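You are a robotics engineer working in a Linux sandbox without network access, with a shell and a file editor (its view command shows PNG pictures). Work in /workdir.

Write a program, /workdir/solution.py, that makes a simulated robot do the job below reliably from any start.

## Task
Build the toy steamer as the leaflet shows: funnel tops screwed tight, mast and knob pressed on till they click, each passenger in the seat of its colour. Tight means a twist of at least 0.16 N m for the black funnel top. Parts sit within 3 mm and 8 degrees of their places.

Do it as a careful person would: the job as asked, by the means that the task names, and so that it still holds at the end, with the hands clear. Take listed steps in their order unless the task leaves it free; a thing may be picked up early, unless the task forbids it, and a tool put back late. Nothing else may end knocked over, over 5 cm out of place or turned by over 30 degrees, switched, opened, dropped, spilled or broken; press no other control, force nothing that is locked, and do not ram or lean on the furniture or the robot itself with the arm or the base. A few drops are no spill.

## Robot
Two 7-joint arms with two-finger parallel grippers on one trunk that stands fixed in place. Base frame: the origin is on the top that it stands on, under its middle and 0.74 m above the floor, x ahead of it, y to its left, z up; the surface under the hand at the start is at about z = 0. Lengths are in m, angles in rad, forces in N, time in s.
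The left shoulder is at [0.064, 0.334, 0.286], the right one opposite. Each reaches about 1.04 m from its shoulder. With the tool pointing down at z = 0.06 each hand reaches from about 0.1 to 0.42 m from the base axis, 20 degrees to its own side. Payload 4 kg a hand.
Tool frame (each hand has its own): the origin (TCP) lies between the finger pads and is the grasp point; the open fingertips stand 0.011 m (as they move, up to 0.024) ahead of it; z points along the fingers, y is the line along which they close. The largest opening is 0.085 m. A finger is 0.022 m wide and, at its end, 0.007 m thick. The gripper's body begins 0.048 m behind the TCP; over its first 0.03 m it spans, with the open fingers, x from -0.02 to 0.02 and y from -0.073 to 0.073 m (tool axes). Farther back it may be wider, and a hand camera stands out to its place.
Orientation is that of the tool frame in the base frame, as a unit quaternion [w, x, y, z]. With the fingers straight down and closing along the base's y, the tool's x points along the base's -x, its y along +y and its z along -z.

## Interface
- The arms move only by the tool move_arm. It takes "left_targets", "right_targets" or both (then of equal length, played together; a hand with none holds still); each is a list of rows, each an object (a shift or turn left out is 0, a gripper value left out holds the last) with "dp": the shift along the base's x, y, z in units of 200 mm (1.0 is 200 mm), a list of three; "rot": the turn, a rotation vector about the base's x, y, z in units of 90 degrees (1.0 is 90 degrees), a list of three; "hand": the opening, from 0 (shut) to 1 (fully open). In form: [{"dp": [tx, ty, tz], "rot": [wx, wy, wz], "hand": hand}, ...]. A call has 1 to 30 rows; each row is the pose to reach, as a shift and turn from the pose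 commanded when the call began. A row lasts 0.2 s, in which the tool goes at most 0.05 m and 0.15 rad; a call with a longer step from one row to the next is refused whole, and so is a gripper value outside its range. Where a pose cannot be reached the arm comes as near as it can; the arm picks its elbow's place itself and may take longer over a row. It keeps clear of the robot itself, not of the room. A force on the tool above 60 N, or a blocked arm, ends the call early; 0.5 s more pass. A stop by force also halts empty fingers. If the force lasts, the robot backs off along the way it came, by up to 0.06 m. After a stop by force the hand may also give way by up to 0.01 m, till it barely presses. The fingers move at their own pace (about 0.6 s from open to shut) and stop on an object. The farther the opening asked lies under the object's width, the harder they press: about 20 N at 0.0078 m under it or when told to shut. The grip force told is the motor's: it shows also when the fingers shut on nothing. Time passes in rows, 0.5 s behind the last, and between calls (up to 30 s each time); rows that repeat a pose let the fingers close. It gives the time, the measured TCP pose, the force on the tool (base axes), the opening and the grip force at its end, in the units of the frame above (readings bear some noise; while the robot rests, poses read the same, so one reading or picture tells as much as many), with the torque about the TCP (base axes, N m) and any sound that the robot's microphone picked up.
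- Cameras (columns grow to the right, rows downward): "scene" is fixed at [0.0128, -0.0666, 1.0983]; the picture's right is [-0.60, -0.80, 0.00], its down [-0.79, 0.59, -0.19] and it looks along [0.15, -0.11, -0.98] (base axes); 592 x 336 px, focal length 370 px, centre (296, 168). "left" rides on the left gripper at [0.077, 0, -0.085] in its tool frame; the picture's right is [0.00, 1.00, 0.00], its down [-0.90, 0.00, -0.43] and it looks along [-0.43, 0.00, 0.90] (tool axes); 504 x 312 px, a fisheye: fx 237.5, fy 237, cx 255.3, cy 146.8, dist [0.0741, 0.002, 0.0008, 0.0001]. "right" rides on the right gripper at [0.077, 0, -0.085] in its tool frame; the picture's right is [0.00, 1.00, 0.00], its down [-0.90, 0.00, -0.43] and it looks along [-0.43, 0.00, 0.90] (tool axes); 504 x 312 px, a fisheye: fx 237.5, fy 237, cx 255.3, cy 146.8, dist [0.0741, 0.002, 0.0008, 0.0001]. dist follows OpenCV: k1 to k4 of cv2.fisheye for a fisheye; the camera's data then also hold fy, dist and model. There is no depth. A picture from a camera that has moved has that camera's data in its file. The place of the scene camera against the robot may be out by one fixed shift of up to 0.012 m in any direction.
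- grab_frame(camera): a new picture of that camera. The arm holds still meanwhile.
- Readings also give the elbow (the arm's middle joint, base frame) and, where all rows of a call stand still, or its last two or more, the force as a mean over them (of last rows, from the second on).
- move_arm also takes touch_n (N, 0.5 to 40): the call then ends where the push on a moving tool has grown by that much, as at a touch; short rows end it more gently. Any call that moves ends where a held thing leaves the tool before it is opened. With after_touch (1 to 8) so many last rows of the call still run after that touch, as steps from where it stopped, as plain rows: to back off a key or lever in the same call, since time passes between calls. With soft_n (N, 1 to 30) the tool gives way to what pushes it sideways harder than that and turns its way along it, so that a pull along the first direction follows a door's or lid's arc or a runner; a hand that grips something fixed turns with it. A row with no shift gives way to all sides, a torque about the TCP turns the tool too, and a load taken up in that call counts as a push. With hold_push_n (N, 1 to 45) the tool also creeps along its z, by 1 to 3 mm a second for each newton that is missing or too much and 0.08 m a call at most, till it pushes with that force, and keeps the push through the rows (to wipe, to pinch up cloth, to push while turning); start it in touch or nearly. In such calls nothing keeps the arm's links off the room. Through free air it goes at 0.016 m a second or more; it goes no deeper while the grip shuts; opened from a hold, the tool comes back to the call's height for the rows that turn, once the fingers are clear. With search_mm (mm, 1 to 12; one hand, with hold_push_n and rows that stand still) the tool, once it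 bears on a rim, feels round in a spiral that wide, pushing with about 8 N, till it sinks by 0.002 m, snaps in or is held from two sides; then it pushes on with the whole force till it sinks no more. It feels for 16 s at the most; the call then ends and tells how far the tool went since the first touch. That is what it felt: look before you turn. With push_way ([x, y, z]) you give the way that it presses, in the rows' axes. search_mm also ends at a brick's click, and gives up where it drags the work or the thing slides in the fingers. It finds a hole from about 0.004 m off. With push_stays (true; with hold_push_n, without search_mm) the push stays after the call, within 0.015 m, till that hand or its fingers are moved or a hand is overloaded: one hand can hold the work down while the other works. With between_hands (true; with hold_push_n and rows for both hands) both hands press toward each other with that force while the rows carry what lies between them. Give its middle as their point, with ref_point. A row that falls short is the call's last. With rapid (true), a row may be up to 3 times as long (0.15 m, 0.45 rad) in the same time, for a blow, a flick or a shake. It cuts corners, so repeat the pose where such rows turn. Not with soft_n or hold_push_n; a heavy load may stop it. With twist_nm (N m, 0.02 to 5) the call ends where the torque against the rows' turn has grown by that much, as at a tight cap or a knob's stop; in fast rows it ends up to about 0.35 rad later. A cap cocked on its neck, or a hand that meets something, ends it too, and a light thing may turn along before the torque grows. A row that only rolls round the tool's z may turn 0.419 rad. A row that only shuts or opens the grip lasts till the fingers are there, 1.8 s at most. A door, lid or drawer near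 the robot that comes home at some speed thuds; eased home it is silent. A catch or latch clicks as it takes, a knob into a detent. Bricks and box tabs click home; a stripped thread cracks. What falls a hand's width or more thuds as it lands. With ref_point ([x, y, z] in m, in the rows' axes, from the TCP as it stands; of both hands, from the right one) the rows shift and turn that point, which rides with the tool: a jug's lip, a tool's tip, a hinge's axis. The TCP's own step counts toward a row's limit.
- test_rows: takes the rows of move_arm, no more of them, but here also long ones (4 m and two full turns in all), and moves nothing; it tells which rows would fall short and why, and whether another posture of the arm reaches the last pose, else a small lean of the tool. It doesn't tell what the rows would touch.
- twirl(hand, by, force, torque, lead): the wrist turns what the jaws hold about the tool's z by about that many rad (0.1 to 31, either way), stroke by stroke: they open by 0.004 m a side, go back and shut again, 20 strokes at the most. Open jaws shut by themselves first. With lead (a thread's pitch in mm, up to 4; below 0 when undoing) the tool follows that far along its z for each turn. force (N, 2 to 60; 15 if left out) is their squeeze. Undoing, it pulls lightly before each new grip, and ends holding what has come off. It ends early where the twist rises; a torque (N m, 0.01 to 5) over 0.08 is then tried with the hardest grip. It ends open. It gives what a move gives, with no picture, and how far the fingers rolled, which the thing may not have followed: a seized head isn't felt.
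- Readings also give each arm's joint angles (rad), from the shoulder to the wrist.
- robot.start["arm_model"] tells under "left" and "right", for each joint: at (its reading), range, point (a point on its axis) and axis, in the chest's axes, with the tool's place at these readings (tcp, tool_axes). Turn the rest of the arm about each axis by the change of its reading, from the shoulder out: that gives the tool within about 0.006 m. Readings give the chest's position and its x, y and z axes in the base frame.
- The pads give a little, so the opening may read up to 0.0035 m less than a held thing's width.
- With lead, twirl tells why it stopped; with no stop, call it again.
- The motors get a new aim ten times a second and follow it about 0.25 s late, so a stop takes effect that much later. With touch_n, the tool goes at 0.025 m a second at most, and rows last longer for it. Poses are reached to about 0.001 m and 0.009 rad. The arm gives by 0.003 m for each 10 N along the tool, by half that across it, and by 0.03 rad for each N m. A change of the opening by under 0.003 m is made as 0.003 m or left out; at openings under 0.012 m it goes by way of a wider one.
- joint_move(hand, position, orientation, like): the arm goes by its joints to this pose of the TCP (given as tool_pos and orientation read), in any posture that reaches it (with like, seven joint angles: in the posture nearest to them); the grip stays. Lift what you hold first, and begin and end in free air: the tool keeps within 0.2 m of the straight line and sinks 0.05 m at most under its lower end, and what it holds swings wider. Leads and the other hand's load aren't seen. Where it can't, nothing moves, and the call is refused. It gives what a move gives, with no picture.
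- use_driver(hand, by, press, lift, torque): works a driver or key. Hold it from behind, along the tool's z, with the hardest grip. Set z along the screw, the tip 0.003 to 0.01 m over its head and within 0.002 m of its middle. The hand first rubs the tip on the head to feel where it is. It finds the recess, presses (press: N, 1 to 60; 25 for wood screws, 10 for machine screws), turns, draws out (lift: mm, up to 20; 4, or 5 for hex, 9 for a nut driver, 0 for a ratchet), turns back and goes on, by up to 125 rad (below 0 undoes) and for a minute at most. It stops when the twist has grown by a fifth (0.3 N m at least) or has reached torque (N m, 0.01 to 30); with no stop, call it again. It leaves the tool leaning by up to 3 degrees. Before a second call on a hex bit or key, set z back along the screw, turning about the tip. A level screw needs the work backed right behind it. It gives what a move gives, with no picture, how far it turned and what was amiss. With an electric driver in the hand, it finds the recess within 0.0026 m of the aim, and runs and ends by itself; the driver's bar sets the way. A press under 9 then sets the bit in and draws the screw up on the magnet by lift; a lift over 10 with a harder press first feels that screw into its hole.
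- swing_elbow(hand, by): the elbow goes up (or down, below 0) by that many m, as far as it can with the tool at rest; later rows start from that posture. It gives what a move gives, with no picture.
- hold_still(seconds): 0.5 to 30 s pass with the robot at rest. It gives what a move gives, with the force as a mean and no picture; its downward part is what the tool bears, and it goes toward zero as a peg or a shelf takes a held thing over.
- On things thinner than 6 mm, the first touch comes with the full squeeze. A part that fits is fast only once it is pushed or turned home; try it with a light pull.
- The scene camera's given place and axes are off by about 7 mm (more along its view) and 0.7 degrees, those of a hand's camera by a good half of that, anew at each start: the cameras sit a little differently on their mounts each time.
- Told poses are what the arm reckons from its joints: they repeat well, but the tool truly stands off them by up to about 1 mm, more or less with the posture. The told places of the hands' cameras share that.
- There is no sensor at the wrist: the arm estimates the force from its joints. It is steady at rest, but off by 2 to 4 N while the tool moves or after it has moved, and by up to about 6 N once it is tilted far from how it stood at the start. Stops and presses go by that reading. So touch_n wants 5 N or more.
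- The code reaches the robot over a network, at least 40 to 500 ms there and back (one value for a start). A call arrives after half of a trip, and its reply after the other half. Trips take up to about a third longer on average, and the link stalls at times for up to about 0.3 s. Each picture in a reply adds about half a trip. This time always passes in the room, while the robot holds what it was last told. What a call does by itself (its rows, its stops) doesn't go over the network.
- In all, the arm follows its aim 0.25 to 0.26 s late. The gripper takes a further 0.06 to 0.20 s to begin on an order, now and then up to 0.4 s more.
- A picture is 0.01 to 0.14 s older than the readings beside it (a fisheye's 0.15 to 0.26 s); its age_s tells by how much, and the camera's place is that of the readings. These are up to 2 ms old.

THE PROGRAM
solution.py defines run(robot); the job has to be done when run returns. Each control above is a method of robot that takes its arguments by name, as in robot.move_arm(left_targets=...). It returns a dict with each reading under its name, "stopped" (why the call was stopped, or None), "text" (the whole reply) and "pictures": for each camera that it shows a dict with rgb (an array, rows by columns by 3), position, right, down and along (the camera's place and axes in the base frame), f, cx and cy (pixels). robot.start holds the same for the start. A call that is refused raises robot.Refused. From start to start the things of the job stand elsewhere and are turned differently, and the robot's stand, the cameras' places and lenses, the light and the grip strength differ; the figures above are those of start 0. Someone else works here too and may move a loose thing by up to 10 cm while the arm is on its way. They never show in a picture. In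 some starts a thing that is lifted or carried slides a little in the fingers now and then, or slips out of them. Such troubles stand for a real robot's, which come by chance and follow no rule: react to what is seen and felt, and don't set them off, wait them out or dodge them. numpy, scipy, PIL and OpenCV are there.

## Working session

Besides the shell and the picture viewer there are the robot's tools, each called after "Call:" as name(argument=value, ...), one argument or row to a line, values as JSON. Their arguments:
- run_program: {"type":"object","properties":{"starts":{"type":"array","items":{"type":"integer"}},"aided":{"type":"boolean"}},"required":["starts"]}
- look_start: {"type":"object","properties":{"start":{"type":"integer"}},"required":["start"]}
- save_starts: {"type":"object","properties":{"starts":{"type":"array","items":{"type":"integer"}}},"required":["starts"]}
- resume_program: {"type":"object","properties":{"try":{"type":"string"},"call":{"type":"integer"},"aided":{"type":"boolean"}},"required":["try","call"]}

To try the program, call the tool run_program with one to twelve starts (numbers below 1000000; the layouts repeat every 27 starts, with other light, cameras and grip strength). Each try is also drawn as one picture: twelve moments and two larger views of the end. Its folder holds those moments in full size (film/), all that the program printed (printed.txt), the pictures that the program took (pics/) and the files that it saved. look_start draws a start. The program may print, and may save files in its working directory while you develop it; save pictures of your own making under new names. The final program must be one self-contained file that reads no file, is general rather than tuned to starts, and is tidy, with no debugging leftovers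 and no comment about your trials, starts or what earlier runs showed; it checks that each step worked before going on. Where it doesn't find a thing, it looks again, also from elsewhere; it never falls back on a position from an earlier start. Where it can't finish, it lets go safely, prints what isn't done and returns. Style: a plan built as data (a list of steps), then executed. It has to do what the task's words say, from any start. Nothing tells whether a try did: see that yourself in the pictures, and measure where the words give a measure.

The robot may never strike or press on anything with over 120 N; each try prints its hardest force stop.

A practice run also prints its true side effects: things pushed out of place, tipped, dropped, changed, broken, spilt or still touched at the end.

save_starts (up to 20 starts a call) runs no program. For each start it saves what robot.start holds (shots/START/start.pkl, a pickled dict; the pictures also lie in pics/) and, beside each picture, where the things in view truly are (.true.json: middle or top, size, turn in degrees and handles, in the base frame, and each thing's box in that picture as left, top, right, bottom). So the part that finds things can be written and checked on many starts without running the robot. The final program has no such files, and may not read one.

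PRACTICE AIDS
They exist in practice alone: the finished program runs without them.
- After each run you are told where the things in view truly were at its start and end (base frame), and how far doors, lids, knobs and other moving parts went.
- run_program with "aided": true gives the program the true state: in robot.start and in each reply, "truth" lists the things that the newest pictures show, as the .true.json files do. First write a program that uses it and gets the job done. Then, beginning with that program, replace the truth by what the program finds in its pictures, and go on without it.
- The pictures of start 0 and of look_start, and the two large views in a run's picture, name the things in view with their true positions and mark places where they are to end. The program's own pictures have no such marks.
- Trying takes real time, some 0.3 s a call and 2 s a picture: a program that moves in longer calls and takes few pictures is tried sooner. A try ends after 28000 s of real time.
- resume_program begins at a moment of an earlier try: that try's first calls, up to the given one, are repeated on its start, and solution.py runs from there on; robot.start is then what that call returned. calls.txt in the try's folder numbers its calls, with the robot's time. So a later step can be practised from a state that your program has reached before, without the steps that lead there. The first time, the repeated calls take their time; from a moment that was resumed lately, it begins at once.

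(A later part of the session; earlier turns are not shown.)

```bash
cd /workdir && cat src/a_head.py src/b_shapes.py
```

```text
"""Builds the toy steamer of the leaflet with two arms and their hand cameras."""
from dataclasses import dataclass, field
from functools import cached_property, lru_cache
from itertools import islice, permutations, product

import cv2
import numpy as np
from scipy.spatial.transform import Rotation

MM = 1e-3
DEG = np.pi / 180
UP = np.array([0.0, 0.0, 1.0])


# ---------------------------------------------------------------- poses

def shift(x=0.0, y=0.0, z=0.0):
    pose = np.eye(4)
    pose[:3, 3] = x, y, z
    return pose


def turn(x=0.0, y=0.0, z=0.0):
    pose = np.eye(4)
    pose[:3, :3] = cv2.Rodrigues(np.array([x, y, z], float))[0]
    return pose


def inverse(pose):
    result = np.eye(4)
    result[:3, :3] = pose[:3, :3].T
    result[:3, 3] = -pose[:3, :3].T @ pose[:3, 3]
    return result


def moved(pose, points):
    return np.asarray(points, float) @ pose[:3, :3].T + pose[:3, 3]


def nudged(pose, change, pivot=(0.0, 0.0, 0.0)):
    """The pose after a shift and a turn along the outer axes, the turn about a point of the body."""
    centre = moved(pose, pivot)
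    return shift(*(centre + change[:3])) @ turn(*change[3:6]) @ shift(*-centre) @ pose


def placed(pose, position):
    result = pose.copy()
    result[:3, 3] = position
    return result


def raised(pose, height):
    return shift(z=height) @ pose


def rotation_between(first, second):
    return Rotation.from_matrix(second[:3, :3] @ first[:3, :3].T).as_rotvec()


def heading(pose):
    return np.arctan2(pose[1, 0], pose[0, 0])


def wrapped(angle, period=2 * np.pi):
    return (angle + period / 2) % period - period / 2


def norm(vectors):
    return np.linalg.norm(vectors, axis=-1)


def unit(vectors):
    return vectors / (norm(vectors)[..., None] + 1e-12)


# ---------------------------------------------------------------- shapes

class Solid:
    """A convex body, given in mm as a stack of level rings that run counter-clockwise."""

    def __init__(self, rings, colour=None, top=None, contrast=(0, 0, 0), spacing=2.0):
        self.rings = np.asarray(rings, float) * MM
        self.colour, self.top = colour, top or colour
        self.contrast = unit(np.array(contrast, float))
        self.spacing = spacing * MM
        self.flat = len(self.rings) == 1
        self.corners = self.rings.reshape(-1, 3)
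        self.centre = (self.corners.min(0) + self.corners.max(0)) / 2
        self.radius = norm(self.corners - self.centre).max()
        ahead = np.roll(self.rings, -1, axis=1)
        sides = unit(np.cross(ahead[1:] - self.rings[:-1], self.rings[1:] - ahead[:-1]))
        self.normals = np.vstack([sides.reshape(-1, 3), -UP, UP])
        anchors = np.vstack([self.rings[:-1].reshape(-1, 3), self.rings[0, 0], self.rings[-1, 0]])
        self.offsets = (self.normals * anchors).sum(1)

    @cached_property
    def edges(self):
        """Points along all edges, with each edge's direction and its two faces."""
        levels, count, _ = self.rings.shape
        last = len(self.normals) - 1
        faces = np.vstack([np.full(count, last - 1), np.arange(last - 1).reshape(-1, count), np.full(count, last)])
        start = np.vstack([self.corners, self.rings[:-1].reshape(-1, 3)])
        end = np.vstack([np.roll(self.rings, -1, axis=1).reshape(-1, 3), self.rings[1:].reshape(-1, 3)])
        one = np.r_[faces[:-1].ravel(), np.roll(faces[1:-1], 1, axis=1).ravel()]
        other = np.r_[faces[1:].ravel(), faces[1:-1].ravel()]
        pieces = np.maximum(1, np.round(norm(end - start) / self.spacing)).astype(int)
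        edge = np.repeat(np.arange(len(start)), pieces)
        along = np.concatenate([(np.arange(n) + 0.5) / n for n in pieces])[:, None]
        return start[edge] + along * (end - start)[edge], unit(end - start)[edge], one[edge], other[edge]

    def contour(self, eye):
        """Points of the outline and of the sharp edges that face the eye; their directions; outward ways."""
        points, tangents, one, other = self.edges
        facing = self.normals @ eye > self.offsets
        sharp = (self.normals[one] * self.normals[other]).sum(1) < 0.5
        shown = (facing[one] != facing[other]) | (facing[one] & sharp)
        outward = points - self.centre if self.flat else self.normals[one] + self.normals[other]
        return points[shown], tangents[shown], outward[shown]

    @cached_property
    def skin(self):
        """Points spread over the faces, away from the edges, with normals and colours."""
        count = self.rings.shape[1]
        ahead = np.roll(self.rings, -1, axis=1)
        spots = [(0.5, 0.5)] if count > 8 else list(product((0.2, 0.5, 0.8), (0.3, 0.7)))
        points, faces = [], []
        for across, high in spots:
            line = self.rings + across * (ahead - self.rings)
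            points.append((line[:-1] + high * (line[1:] - line[:-1])).reshape(-1, 3))
            faces.append(np.arange(len(self.normals) - 2))
        for face, ring in ((-2, self.rings[0]), (-1, self.rings[-1])):
            rim = np.vstack([ring, (ring + np.roll(ring, -1, axis=0)) / 2]) if count <= 8 else ring
            for share in (0.55, 0.8):
                points.append(ring.mean(0) + share * (rim - ring.mean(0)))
                faces.append(np.full(len(rim), face))
        points, faces = np.vstack(points), np.concatenate(faces)
        return points, self.normals[faces], np.where(faces == -1, self.top, self.colour)

    @cached_property
    def cloud(self):
        """Points all over the surface."""
        spacing = max(self.spacing, 4 * MM)
        lines = [np.arange(low, high, spacing) for low, high in zip(self.corners.min(0), self.corners.max(0))]
        grid = np.stack(np.meshgrid(*lines), axis=-1).reshape(-1, 3)
        gaps = grid @ self.normals.T - self.offsets
        surface = grid - gaps.max(1)[:, None] * self.normals[gaps.argmax(1)]
        return thinned(np.vstack([self.edges[0], surface[np.abs(gaps.max(1) + spacing / 2) < 0.51 * spacing]]), spacing)

    def holds(self, points, margin=0.0):
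        """Whether each point lies inside the body, grown by the margin."""
        return (points @ self.normals.T - self.offsets).max(-1) < margin

    def hides(self, points, eye, margin):
        """Whether the body, grown by the margin, lies between each point and the eye."""
        hidden = np.zeros(len(points), bool)
        rays = eye - points
        near = norm(np.cross(unit(rays), self.centre - points)) < self.radius + margin
        if self.flat or not near.any():
            return hidden
        depth = self.offsets + margin - points[near] @ self.normals.T
        rate = rays[near] @ self.normals.T
        when = depth / np.where(np.abs(rate) < 1e-12, 1e-12, rate)
        enters = np.where(rate < 0, when, 0).max(1).clip(0)
        leaves = np.where(rate >= 0, when, 1).min(1)
        hidden[near] = leaves > enters
        return hidden


def level(outline, z):
    return np.c_[outline, np.full(len(outline), float(z))]


def oval(half_x, half_y, count=32):
    angle = np.arange(count) * 2 * np.pi / count
    return np.c_[half_x * np.cos(angle), half_y * np.sin(angle)]


def oblong(x0, x1, y0, y1):
    return np.array([[x0, y0], [x1, y0], [x1, y1], [x0, y1]], float)


def prism(outline, z0, z1, *colours, **options):
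    return Solid([level(outline, z0), level(outline, z1)], *colours, **options)


def block(length, width, z0, z1, *colours, **options):
    return prism(oblong(-length / 2, length / 2, -width / 2, width / 2), z0, z1, *colours, **options)


def lathe(profile, *colours, at=(0, 0), count=32, **options):
    return Solid([level(oval(r, r, count) + at, z) for r, z in profile], *colours, **options)


def rod(diameter, z0, z1, *colours, **options):
    return lathe([(diameter / 2, z0), (diameter / 2, z1)], *colours, **options)


def hole(diameter, z, at=(0, 0)):
    return lathe([(diameter / 2, z)], "any", at=at, count=16)


@dataclass(eq=False)
class Shape:
    """A thing's bodies, from the middle of its foot. Bodies without a colour only hide and obstruct."""
    name: str
    solids: list
    period: float = 0.0
    width: float = 0.0
    grip_level: float = 0.0
    reversible: bool = False

    @cached_property
    def corners(self):
        return np.vstack([solid.corners for solid in self.solids])

    @cached_property
    def height(self):
        return self.corners[:, 2].max()

    @cached_property
    def radius(self):
        return norm(self.corners[:, :2]).max()

    @cached_property
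    def middle(self):
        return UP * self.height / 2

    @cached_property
    def cloud(self):
        return np.vstack([solid.cloud for solid in self.solids if not solid.flat])

    @cached_property
    def skin(self):
        parts = [solid.skin for solid in self.solids if solid.colour and not solid.flat]
        points, normals, colours = (np.concatenate(column) for column in zip(*parts))
        spacing = max(3 * MM, self.radius / 12)
        keep = thinning(points + spacing * normals, spacing)
        return points[keep], normals[keep], colours[keep]

    def hides(self, points, eye, margin):
        return np.any([solid.hides(points, eye, margin) for solid in self.solids], axis=0)

    def contour(self, eye):
        parts = [(*solid.contour(eye), solid.contrast) for solid in self.solids if solid.colour]
        points, tangents, outward = (np.vstack([part[i] for part in parts]) for i in range(3))
        contrast = np.vstack([np.tile(part[3], (len(part[0]), 1)) for part in parts])
        shown = ~self.hides(points, eye, -0.2 * MM)
        return points[shown], tangents[shown], outward[shown], contrast[shown]


def thinning(points, spacing):
    return np.unique(np.round(points / spacing).astype(int), axis=0, return_index=True)[1]


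def thinned(points, spacing):
    return points[thinning(points, spacing)]


def hull_outline():
    stern = np.linspace(0, np.pi / 2, 16)
    bow = np.linspace(0, 1, 24)
    side = np.vstack([np.c_[-127.2 - 47.9 * np.cos(stern), 57.6 * np.sin(stern)],
                      np.c_[64.8 + 110.2 * bow, 57.6 * (1 - bow ** 2.36)]])
    return np.vstack([side[::-1], side[1:-1] * [1, -1]])


def rounded(length, width, radius):
    corner = oval(radius, radius, 20)[:6]
    corners = [corner + [length / 2 - radius, width / 2 - radius]]
    corners.append(corners[0][::-1] * [-1, 1])
    return np.vstack([*corners, -corners[0], -corners[1]])


def tray_body():
    outer, inner = rounded(320, 240, 20), rounded(306, 226, 13)
    rim = [prism(np.array([outer[i - 1], outer[i], inner[i], inner[i - 1]]), 0, TRAY_RIM) for i in range(len(outer))]
    return Shape("tray", [prism(outer, 0, TRAY_FLOOR), *rim])


def easel_section(z):
    front = np.c_[np.full(13, -75 + z / np.tan(60 * DEG)), np.linspace(213, -213, 13)]
    return level(np.vstack([front, [[76, -213], [76, 213]]]), z)


def passenger(colour):
    return Shape(f"{colour} passenger", [
        lathe([(8.2, 0), (8.9, 1), (8.9, 26), (7.9, 29), (5.5, 31.5)], colour),
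        lathe([(4.5, 31.5), (7.2, 35), (8, 39), (7.2, 43)], "wood"),
        rod(17.8, 43, 45, colour), lathe([(6.1, 45), (5.5, 49)], colour)], width=18 * MM, grip_level=14 * MM)


DECK_LEVEL = 40
POSTS = [(12, 0), (-48, 0)]
SEATS = {"blue": (-101, 42), "purple": (-101, -42), "yellow": (63, 42), "green": (63, -42)}
SEAT_CONTRAST = {"blue": (-1, -0.6, 0.3), "purple": (-0.5, -1, 0.3), "green": (-1, -0.2, -0.5)}

HULL = Shape("hull", [
    prism(hull_outline(), DECK_LEVEL - 4, DECK_LEVEL, "wood", contrast=(1, 0.3, 0), spacing=3),
    *[rod(25.2, DECK_LEVEL, 47, colour, at=SEATS[colour], contrast=way) for colour, way in SEAT_CONTRAST.items()],
    rod(25.2, DECK_LEVEL, 47, at=SEATS["yellow"]),
    *[rod(10, DECK_LEVEL, 138, at=at, count=12) for at in POSTS],
    rod(8, DECK_LEVEL, 62, at=(-150, 0), count=12), rod(8, DECK_LEVEL, 50, at=(125, 0), count=12)],
    period=2 * np.pi)
TRAY_FLOOR, TRAY_RIM = 5, 14
TRAY = Shape("tray", [prism(rounded(320, 240, 20), TRAY_RIM - 2, TRAY_RIM, "wood", contrast=(1, -0.5, -0.7), spacing=5)],
             period=np.pi)
TRAY_BODY = tray_body()
SHOULDER = Shape("shoulder", [rod(100, 0, 220, count=16, spacing=12), rod(150, 220, 350, count=16, spacing=12)])
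POLE = Shape("camera pole", [rod(106, 0, 65, count=16, spacing=12), prism(oblong(-90, 32, -34, 34), 65, 700, spacing=20)])
LEAFLET = Shape("leaflet", [Solid([easel_section(z) for z in (0, 20, 40, 60, 90, 130, 190, 258)], "white", spacing=6)],
                period=2 * np.pi)
BOAT = Shape("lifeboat", [prism(oval(27, 9.5, 40), 0, 15, "orange", "white")],
             period=np.pi, width=19 * MM, grip_level=4 * MM)
SALOON = Shape("saloon", [block(120, 54, 0, 30, "white"), hole(11, 30, (30, 0)), hole(11, 30, (-30, 0))],
               period=np.pi, width=54 * MM, grip_level=19 * MM, reversible=True)
DECK = Shape("upper deck", [block(124, 58, 0, 8, "blue"), hole(11, 8, (30, 0)), hole(11, 8, (-30, 0))],
             period=np.pi, width=58 * MM, grip_level=-4 * MM, reversible=True)
CABIN = Shape("cabin", [block(32, 40, 0, 25, "yellow"), block(34, 42, 25, 28, "green")],
              period=np.pi, width=42 * MM, grip_level=11 * MM)
WHEELHOUSE = Shape("wheelhouse", [block(32, 40, 0, 51, "white"), block(34, 42, 51, 54, "red")],
                   period=np.pi, width=42 * MM, grip_level=26 * MM)
FUNNEL = Shape("funnel", [rod(30, 0, 34, "red"), hole(11, 34)], width=30 * MM, grip_level=12 * MM, reversible=True)
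BAND = Shape("funnel band", [rod(30, 0, 12, "white"), hole(11, 12)],
             width=30 * MM, grip_level=2.5 * MM, reversible=True)
TOP = Shape("funnel top", [rod(29.8, 0, 22, "black")], width=30 * MM, grip_level=6 * MM)
BUOY = Shape("lifebuoy", [lathe([(15.2, 0), (16.6, 2), (16.6, 8.5), (15.4, 10.3)], "striped"), hole(11.3, 10.3)],
             width=33 * MM, grip_level=2 * MM, reversible=True)
MAST = Shape("mast", [rod(16, 0, 72, "wood"), rod(9, 72, 117, "wood")], width=16 * MM, grip_level=50 * MM)
BASKET = Shape("basket", [rod(27, 0, 16, "green", "greenish"), hole(22, 16)], width=27 * MM, grip_level=3 * MM)
KNOB = Shape("knob", [lathe([(8.8, 0), (10.3, 5), (10.8, 10), (10.2, 14), (8.4, 17.5), (5.7, 20.2), (2.4, 21.7)], "yellow")],
             width=21 * MM, grip_level=3 * MM)
PASSENGERS = {colour: passenger(colour) for colour in SEATS}


# ---------------------------------------------------------------- the hand

MAX_OPENING = 85 * MM
CAMERA_TILT = 25.5 * DEG
CAMERA_MOUNT = shift(0.077, 0, -0.085) @ turn(y=-CAMERA_TILT) @ turn(z=np.pi / 2)


def fingertip(opening):
    """How far ahead of the TCP the fingertips stand."""
    return np.sqrt(57.1 ** 2 - (opening / MM / 2 - 4.9) ** 2) * MM - 32 * MM


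def hand_shape(opening):
    """The hand in the tool frame: first what its own camera sees of it, then the rest."""
    return hand_opened_by(round(opening / MM))


@lru_cache(maxsize=None)
def hand_opened_by(millimetres):
    inner, tip = millimetres / 2, fingertip(millimetres * MM) / MM
    solids = []
    for side in (1, -1):
        def section(half_x, y0, y1, z):
            return level(oblong(-half_x, half_x, *sorted((side * y0, side * y1))), z)
        solids += [
            Solid([section(11, inner, inner + 11, tip - 37), section(11, inner, inner + 7, tip)], spacing=4),
            Solid([section(15, inner - 1, inner + 32, tip - 60), section(15, inner, inner + 30, tip - 43),
                   section(13, inner, inner + 11, tip - 37)], spacing=5),
            Solid([section(19.5, 5, 50 + inner / 2, -82), section(19.5, inner - 3, inner + 32, tip - 55)], spacing=5)]
    solids += [block(36, 70, -100, -59, spacing=5), rod(77, -150, -96, count=16, spacing=6),
               prism(oblong(38, 101, -17, 17), -128, -75, spacing=5),
               prism(oblong(30, 82, -46, 46), -164, -137, spacing=6), rod(90, -350, -150, count=12, spacing=15)]
    return Shape("hand", solids)


SEEN_OF_HAND = 8
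```

```bash
cd /workdir && cat src/c_vision.py
```

```text
# ---------------------------------------------------------------- pictures

def ramp(values, low, high):
    return np.clip((values - low) / (high - low), 0, 1)


# colour: (hue, hue tolerance, least saturation, greatest saturation)
HUES = {"red": (0, 13, 0.42, 2), "orange": (26, 10, 0.66, 2), "yellow": (49, 9, 0.5, 2),
        "green": (125, 32, 0.4, 2), "blue": (217, 18, 0.3, 2), "purple": (276, 26, 0.25, 2),
        "wood": (37, 18, 0.14, 0.8), "table": (125, 45, 0.1, 0.42), "greenish": (125, 45, 0.1, 2)}


class View:
    """A picture of a hand's camera, with the camera's pose and what the hand covers of it."""

    def __init__(self, picture, opening, correction=np.eye(4), held=None):
        self.rgb = np.asarray(picture["rgb"], np.float32)
        self.focal = np.array([picture["f"], picture.get("fy", picture["f"])])
        self.centre = np.array([picture["cx"], picture["cy"]])
        self.distortion = np.asarray(picture["dist"], float)
        axes = np.array([picture["right"], picture["down"], picture["along"]]).T
        self.told = shift(*picture["position"])
        self.told[:3, :3] = Rotation.from_matrix(axes).as_matrix()
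        self.tool = self.told @ inverse(CAMERA_MOUNT)
        self.camera = self.told @ correction
        self.opening, self.held = opening, held
        self.colours = {}

    def pixels(self, points):
        """Where points in the camera's own axes show."""
        off_axis = norm(points[..., :2]) + 1e-12
        angle = np.arctan2(off_axis, points[..., 2])
        bent = angle * np.polyval([*self.distortion[::-1], 1], angle ** 2)
        return self.centre + self.focal * points[..., :2] * (bent / off_axis)[..., None]

    def project(self, points):
        return self.pixels(moved(inverse(self.camera), points))

    def mask(self, bodies):
        """Which pixels are clear of the picture's rim and of these bodies at their poses."""
        rows, columns = self.rgb.shape[:2]
        free = np.zeros((rows, columns), np.uint8)
        cv2.circle(free, tuple(self.centre.astype(int).tolist()), int(1.1 * self.focal[0]), 1, -1)
        for solid, pose in bodies:
            points = moved(inverse(self.camera) @ pose, solid.edges[0])
            points = points[points[:, 2] > 0]
            if len(points):
                cv2.fillConvexPoly(free, cv2.convexHull(np.round(self.pixels(points)).astype(np.int32)), 0)
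        return cv2.erode(free, np.ones((7, 7), np.uint8), borderValue=0).astype(np.float32)

    @cached_property
    def clear(self):
        bodies = [(solid, self.tool) for solid in hand_shape(self.opening).solids[:SEEN_OF_HAND]]
        if self.held:
            bodies += [(solid, self.tool @ self.held.pose) for solid in self.held.shape.solids]
        return self.mask(bodies)

    @cached_property
    def clear_in_hand(self):
        return self.mask([(solid, self.tool) for solid in hand_shape(self.opening).solids[6:SEEN_OF_HAND]])

    @cached_property
    def hsv(self):
        return cv2.split(cv2.cvtColor(cv2.GaussianBlur(self.rgb, (0, 0), 0.8) / 255, cv2.COLOR_RGB2HSV))

    def colour(self, name):
        """How well each pixel agrees with a colour, or with any of a tuple of colours, from 0 to 1."""
        if name not in self.colours:
            hue, saturation, value = self.hsv
            if isinstance(name, tuple):
                match = np.max([self.colour(one) for one in name], axis=0)
            elif name == "striped":
                red, white = (cv2.dilate(self.colour(one), np.ones((13, 13))) for one in ("red", "white"))
                match = cv2.dilate(self.colour(("red", "white")), np.ones((3, 3))) * red * white
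            elif name == "white":
                match = ramp(saturation, 0.3, 0.18) * ramp(value, 0.3, 0.42) * (1 - self.colour("table"))
            elif name == "black":
                match = np.maximum(ramp(value, 0.33, 0.22), ramp(value, 0.68, 0.5) * ramp(saturation, 0.3, 0.2)
                                   * (1 - self.colour("table")))
            else:
                middle, spread, least, most = HUES[name]
                match = (ramp(np.abs(wrapped(hue - middle, 360)), 1.3 * spread, 0.8 * spread) * ramp(value, 0.05, 0.1)
                         * ramp(saturation, 0.8 * least, 1.1 * least) * ramp(saturation, 1.1 * most, 0.9 * most))
            self.colours[name] = match.astype(np.float32)
        return self.colours[name]

    @cached_property
    def grain(self):
        """The direction of the edges as a doubled angle, of length 1 on strong edges."""
        smooth = cv2.GaussianBlur(self.rgb, (0, 0), 1.0)
        gx, gy = (cv2.Sobel(smooth, -1, dx, 1 - dx, scale=1 / 8) for dx in (1, 0))
        xx, yy, xy = (gx * gx).sum(2), (gy * gy).sum(2), (gx * gy).sum(2)
        return np.dstack([xx - yy, 2 * xy]) / (xx + yy + 30)[..., None]

    def edges(self, pixels, normals, contrast, reach):
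        """How far along its normal the nearest clear edge lies from each pixel, and how strong that is."""
        steps = np.arange(-reach - 1, reach + 1.01, 0.25)
        line = pixels[:, None] + steps[:, None] * normals[:, None]
        aside = (normals[:, ::-1] * [1, -1])[:, None]
        profile = sum(sample(self.rgb, line + k * aside, cv2.INTER_CUBIC) for k in (-1, 0, 1)) / 3
        slope, steps = (profile[:, :-6] - profile[:, 6:]) / 1.5, steps[4:-4]
        strength = np.where(contrast.any(1)[:, None], (slope * contrast[:, None]).sum(2), norm(slope))
        before, here, after = strength[:, :-2], strength[:, 1:-1], strength[:, 2:]
        peaks = np.where((here >= before) & (here > after), here, 0).clip(0)
        best = np.arange(len(pixels)), np.argmax(np.sqrt(peaks) * np.exp(-0.5 * (steps / reach) ** 2), axis=1)
        bend = np.minimum(before[best] - 2 * here[best] + after[best], -1e-6)
        return steps[best[1]] + 0.125 * np.clip((before[best] - after[best]) / bend, -1, 1), peaks[best]


def sample(image, pixels, method=cv2.INTER_LINEAR):
    """The image's values at pixels, 0 outside it."""
    grid = np.asarray(pixels, np.float32)
    if grid.size == 0:
        return np.zeros(grid.shape[:-1] + image.shape[2:], np.float32)
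    values = cv2.remap(image, grid if grid.ndim == 3 else grid[None], None, method)
    return values if grid.ndim == 3 else values[0]


# ---------------------------------------------------------------- fitting shapes to pictures

@dataclass(eq=False)
class Thing:
    shape: Shape
    pose: np.ndarray

    @property
    def position(self):
        return self.pose[:3, 3]

    @property
    def middle(self):
        return moved(self.pose, self.shape.middle)


@dataclass
class Sight:
    """A shape in one view, and the other things that may hide it there."""
    view: View
    shape: Shape
    others: list = field(default_factory=list)
    in_hand: bool = False

    def shown(self, points, pose):
        """Which of the shape's points the picture shows."""
        world = moved(pose, points)
        clear = self.view.clear_in_hand if self.in_hand else self.view.clear
        shown = sample(clear, self.view.project(world)) > 0.99
        for other in self.others:
            back = inverse(other.pose)
            eye = moved(back, self.view.camera[:3, 3])
            shown[shown] = ~other.shape.hides(moved(back, world[shown]), eye, 1.5 * MM)
        return shown

    def contour(self, pose):
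        """The contour's points that show, their pixels, normals and contrasts; and what share of all they are."""
        in_camera = inverse(self.view.camera) @ pose
        points, tangents, outward, contrast = self.shape.contour(inverse(in_camera)[:3, 3])
        pixels = self.view.pixels(moved(in_camera, points))
        along, out = (self.view.pixels(moved(in_camera, points + MM * way)) - pixels for way in (tangents, outward))
        normals = unit(along[:, ::-1] * [1, -1])
        normals *= np.where((normals * out).sum(1) < 0, -1, 1)[:, None]
        shown = self.shown(points, pose)
        return points[shown], pixels[shown], normals[shown], contrast[shown], shown.mean()

    def measure(self, pose, reach):
        """Contour points with the pixels of the edges found beside them, their normals and weights."""
        points, pixels, normals, contrast, _ = self.contour(pose)
        if not len(points):
            return points, pixels, normals, np.zeros(0)
        offsets, strength = self.view.edges(pixels, normals, contrast, reach)
        apart = pixels[None] - pixels[:, None]
        across = np.abs((apart * normals[:, None]).sum(2))
        crowded = ((across > 0.7) & (across < 2.8) & (norm(apart) < across + 1) & (np.abs(normals @ normals.T) > 0.9))
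        weights = ramp(strength, 4, 12) * np.where(crowded.any(1), 0.15, 1)
        return points, pixels + offsets[:, None] * normals, normals, weights

    def agreement(self, pose):
        """The shares of the contour that shows, of that which lies on edges, and of the skin in its colour."""
        _, pixels, normals, contrast, share = self.contour(pose)
        if len(pixels) < 12:
            return 0.0, 0.0, 0.0
        offsets, strength = self.view.edges(pixels, normals, contrast, 2.0)
        aligned = (sample(self.view.grain, pixels) * doubled(normals)).sum(1) > 0.1
        on_edges = np.mean(ramp(np.abs(offsets), 1.6, 0.6) * ramp(strength, 2, 6) * aligned)
        points, faces, colours = self.shape.skin
        eye = moved(inverse(pose), self.view.camera[:3, 3])
        shown = ((unit(eye - points) * faces).sum(1) > 0.3) & ~self.shape.hides(points, eye, -0.2 * MM)
        shown &= self.shown(points, pose)
        spots = self.view.project(moved(pose, points))
        match = [sample(self.view.colour(name), spots[shown & (colours == name)]) for name in set(colours)]
        return share, on_edges, np.concatenate(match).mean() if shown.any() else 0.0

    def slide(self, pose, shifts):
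        """Of the pose under each of these shifts, the one whose contour lies best on edges, and its score."""
        points, _, normals, _, share = self.contour(pose)
        if len(points) < 12:
            return pose, 0.0
        every = max(1, len(points) // 80)
        pixels = self.view.project(moved(pose, points[::every]) + shifts[:, None])
        scores = (sample(self.view.grain, pixels) * doubled(normals[::every])).sum(2).mean(1)
        scores -= 0.05 * norm(shifts) / norm(shifts).max()
        return shift(*shifts[scores.argmax()]) @ pose, scores.max() * min(1, 2 * share)


def doubled(normals):
    return np.c_[normals[:, 0] ** 2 - normals[:, 1] ** 2, 2 * normals[:, 0] * normals[:, 1]]


def square(half, step, axes=(0, 1)):
    line = np.arange(-round(half / step), round(half / step) + 1) * step
    shifts = np.zeros((len(line) ** 2, 3))
    shifts[:, list(axes)] = list(product(line, line))
    return shifts


EDGE_NOISE = 0.6


def adjust(sights, poses_of, spreads, reaches):
    """Finds the parameters, each expected at 0 within its spread, that lay the sights' contours on the edges.

    poses_of gives the shape's pose in each sight for some parameters.
    """
    spreads = np.asarray(spreads, float)
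    free = np.flatnonzero(spreads)
    values = np.zeros(len(spreads))
    for reach in reaches:
        found = [sight.measure(pose, reach) for sight, pose in zip(sights, poses_of(values))]
        trust = np.concatenate([weights for *_, weights in found])

        def errors(trial):
            return np.concatenate([((sight.view.project(moved(pose, points)) - pixels) * normals).sum(1)
                                   for sight, pose, (points, pixels, normals, _) in zip(sights, poses_of(trial), found)])

        error = errors(values)
        slopes = np.array([(errors(values + 1e-5 * step) - error) / 1e-5 for step in np.eye(len(values))[free]]).T
        change = np.zeros(len(free))
        for _ in range(5):
            weights = trust / (1 + ((error + slopes @ change) / (0.3 * reach)) ** 2) / EDGE_NOISE ** 2
            stiffness = slopes.T @ (weights[:, None] * slopes) + np.diag(spreads[free] ** -2)
            change = -np.linalg.solve(stiffness, slopes.T @ (weights * error) + values[free] / spreads[free] ** 2)
        values[free] += change
    return values


@dataclass
class Match:
    """A thing, and how well some pictures bear it out."""
    thing: Thing
    shown: float
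    on_edges: float
    in_colour: float

    @property
    def score(self):
        return (self.on_edges + 0.6 * self.in_colour) * min(1, 0.5 + self.shown)

    @property
    def good(self):
        return self.shown > 0.1 and self.on_edges > 0.5 and self.in_colour > 0.4


def judge(sights, pose):
    marks = np.array([sight.agreement(pose) for sight in sights])
    weights = [share ** 2 / norm((sight.view.camera - pose)[:3, 3]) ** 2 + 1e-9 for sight, share in zip(sights, marks[:, 0])]
    return Match(Thing(sights[0].shape, pose), marks[:, 0].max(), *np.average(marks[:, 1:], axis=0, weights=weights))


def fit(sights, pose, spreads, reaches=(3, 2, 1.5, 1.5)):
    """Refines a pose; the spreads say how freely it may shift along and turn about the base's axes."""
    middle = sights[0].shape.middle
    change = adjust(sights, lambda values: [nudged(pose, values, middle)] * len(sights), spreads, reaches)
    return judge(sights, nudged(pose, change, middle))


def resting(shape, pose, play=0.02, lift=0.0):
    """The spreads of a thing that rests on a level surface."""
    spins_freely = shape.period == 0 and abs(pose[2, 2]) > 0.9
    return [play, play, lift, 0, 0, 0 if spins_freely else 10 * play]


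def track(sight, pose):
    """Finds a resting thing within a few mm of where it is expected."""
    pose, _ = sight.slide(pose, square(6 * MM, 1 * MM))
    reaches = (6, 4, 3, 2, 1.5, 1.5) if sight.shape.radius > 0.1 else (3, 2, 1.5, 1.5)
    return fit([sight], pose, resting(sight.shape, pose), reaches)


def grid_step(shape):
    return max(2 * MM, shape.radius / 45)


def headings(shape, attitude):
    """The attitude, turned to every heading at which the shape looks different."""
    span = shape.period if abs(attitude[2, 2]) > 0.5 else 2 * np.pi
    count = span * norm(moved(attitude, shape.corners)[:, :2]).max() / grid_step(shape) / 3
    return [turn(z=yaw) @ attitude for yaw in np.linspace(0, span, max(1, int(count)), endpoint=False)]


def probes(shape, attitude):
    """Spots that show the shape's colours from any place above it, and spots around it that don't."""
    points, normals, colours = shape.skin
    names = tuple(sorted(set(colours)))
    eye = moved(inverse(attitude), 10 * UP)
    upward = np.flatnonzero((normals @ attitude[2, :3] > 0.45) & ~shape.hides(points, eye, -0.2 * MM))
    upward = upward[::max(1, len(upward) // 40)]
    inside = moved(attitude, (points - 2.5 * MM * normals)[::max(1, len(points) // 60)])
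    tops = moved(attitude, points[upward])
    corners = moved(attitude, shape.corners)
    rim = cv2.convexHull(corners[:, :2].astype(np.float32))[:, 0]
    widest = corners[norm(corners[:, None, :2] - rim).min(1) < 0.1 * MM, 2]
    side = np.roll(rim, -1, axis=0) - rim
    marks = np.linspace(0, norm(side).sum(), 25)[:-1] + 1e-4
    edge = np.searchsorted(np.cumsum(norm(side)), marks)
    around = rim[edge] + unit(side[edge]) * (marks - np.cumsum(norm(side))[edge] + norm(side[edge]))[:, None]
    around += unit(side[edge][:, ::-1] * [1, -1]) * max(4 * MM, shape.radius / 20)
    around = level(around, widest.max() if shape.radius < 0.2 else widest.min())
    return ([(spot, tuple(name for name in names if name != "greenish"), 0.5 / len(inside)) for spot in inside]
            + [(spot, name, 0.5 / len(tops)) for spot, name in zip(tops, colours[upward])]
            + [(spot, names, -0.5 / len(around)) for spot in around])


def proposals(sight, attitudes, area, most):
    """Poses inside the area (x0, x1, y0, y1) at which the picture shows the shape's colours, the best first."""
    shape, view = sight.shape, sight.view
    step, cell = grid_step(shape), 6
    rim = int((shape.radius + shape.height) / step) + 6
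    counts = [int(np.ceil((area[i + 1] - area[i]) / step / cell)) * cell for i in (0, 2)]
    lines = [area[2 * i] + step * np.arange(-rim, counts[i] + rim) for i in (0, 1)]
    ground = np.stack(np.meshgrid(*lines, indexing="ij"), axis=-1)
    free = view.mask([(solid, other.pose) for other in sight.others for solid in other.shape.solids]) * view.clear
    pixels, maps, found = {}, {}, []
    for attitude in attitudes:
        score = np.zeros(counts, np.float32)
        for spot, name, weight in probes(shape, attitude):
            height = round(spot[2] / (2 * step))
            if height not in pixels:
                pixels[height] = view.project(np.dstack([ground, np.full(ground.shape[:2], 2 * step * height)]))
            if (height, name) not in maps:
                maps[height, name] = sample(free * (view.colour(name) - 0.3), pixels[height]) + 0.3
            i, j = np.round(spot[:2] / step).astype(int) + rim
            score += weight * maps[height, name][i:i + counts[0], j:j + counts[1]]
        cells = score.reshape(counts[0] // cell, cell, -1, cell).swapaxes(1, 2).reshape(counts[0] // cell, -1, cell ** 2)
        for i, j in zip(*np.nonzero(cells.max(2) > 0.3)):
            di, dj = divmod(cells[i, j].argmax(), cell)
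            found.append((cells[i, j].max(), ground[rim + cell * i + di, rim + cell * j + dj], attitude))
    found.sort(key=lambda entry: -entry[0])
    return [shift(*place) @ attitude for _, place, attitude in found[:most]]


def search(sight, attitudes, area, count=1):
    """Finds up to so many things of a shape that rest in the area in one of these attitudes, the best first."""
    shape, view = sight.shape, sight.view
    faint = "wood" in shape.skin[2] and shape.radius < 0.05
    poses = proposals(sight, attitudes, area, 1000 if faint else 25 if shape.radius > 0.1 else 50 * count)
    shifts = square(max(7.5 * MM, shape.radius / 8), 1.5 * MM)
    tried, matches = [], []
    for pose, score in sorted((Sight(view, shape).slide(pose, shifts) for pose in poses), key=lambda entry: -entry[1]):
        if score < 0.2 or len(tried) >= 4 + 2 * count:
            break
        if all(norm((pose - old)[:3, 3]) > 5 * MM or norm(rotation_between(pose, old)) > 0.3 for old in tried):
            tried.append(pose)
            matches.append(track(sight, pose))
    return sorted((match for match in matches if match.good), key=lambda match: -match.score)


def fit_in_hand(view, held):
    """The pose in the tool frame of the part between the fingers, which may have slid or swung there."""
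    shape, sight = held.shape, Sight(view, held.shape, in_hand=True)
    pads = moved(inverse(held.pose), [0, 0, fingertip(view.opening) - 7 * MM])
    twist = 0.004 if shape.period else 0

    def refined(pose, spreads):
        change = adjust([sight], lambda values: [pose @ nudged(np.eye(4), values, pads)], spreads, (3, 2, 1.5, 1.5))
        return judge([sight], pose @ nudged(np.eye(4), change, pads))

    expected = view.tool @ held.pose
    steady = refined(expected, [1 * MM, 0.4 * MM, 0.1 * MM, 0, 0.003, twist])
    shifts = square(16 * MM, 1 * MM, (0, 2)) @ expected[:3, :3].T
    swung = [expected @ nudged(np.eye(4), [0, 0, 0, 0, pitch, 0], pads) for pitch in np.arange(-40, 41, 5) * DEG]
    starts = sorted((sight.slide(pose, shifts) for pose in swung), key=lambda entry: -entry[1])[:3]
    slid = max((refined(pose, [5 * MM, 0.4 * MM, 5 * MM, 0, 0.1, twist]) for pose in [steady.thing.pose, *(pose for pose, _ in starts)]),
               key=lambda match: match.score)
    for name, m in (("steady", steady), ("slid", slid)):  #DBG
        change = inverse(expected) @ m.thing.pose  #DBG
        dbg("in hand", name, (moved(change, pads) - pads) * 1000, rotation_between(np.eye(4), change) / DEG, m)  #DBG
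    best = slid if slid.on_edges > steady.on_edges + 0.08 else steady
    return inverse(view.tool) @ best.thing.pose if best.good else None


def seat_colours(views, hull):
    """Where the seat of each colour is, in the hull's frame."""
    def match(colour, place):
        ring = moved(hull, level(oval(11, 11) + place, 47) * MM)
        return sum(sample(view.colour(colour), view.project(ring)).mean() for view in views)
    best = max(permutations(SEATS.values()), key=lambda places: sum(map(match, SEATS, places)))
    return dict(zip(SEATS, best))


def calibrate(views, hull):
    """How the camera truly sits on its mount, from views of the bare hull from several sides; and the hull's pose."""
    def correction(values):
        return shift(*values[:3]) @ turn(*values[3:6])

    def poses_of(values):
        pose = nudged(hull, values[6:12])
        return [view.camera @ inverse(view.told @ correction(values)) @ shift(*wobble) @ pose
                for view, wobble in zip(views, values[12:].reshape(-1, 3))]

    spreads = [5 * MM] * 3 + [0.01] * 3 + [0.02, 0.02, 0, 0, 0, 0.1] + [0.3 * MM] * 3 * len(views)
    values = adjust([Sight(view, HULL) for view in views], poses_of, spreads, (12, 9, 6, 4, 3, 2, 1.5, 1.5))
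    return correction(values), nudged(hull, values[6:12])
```

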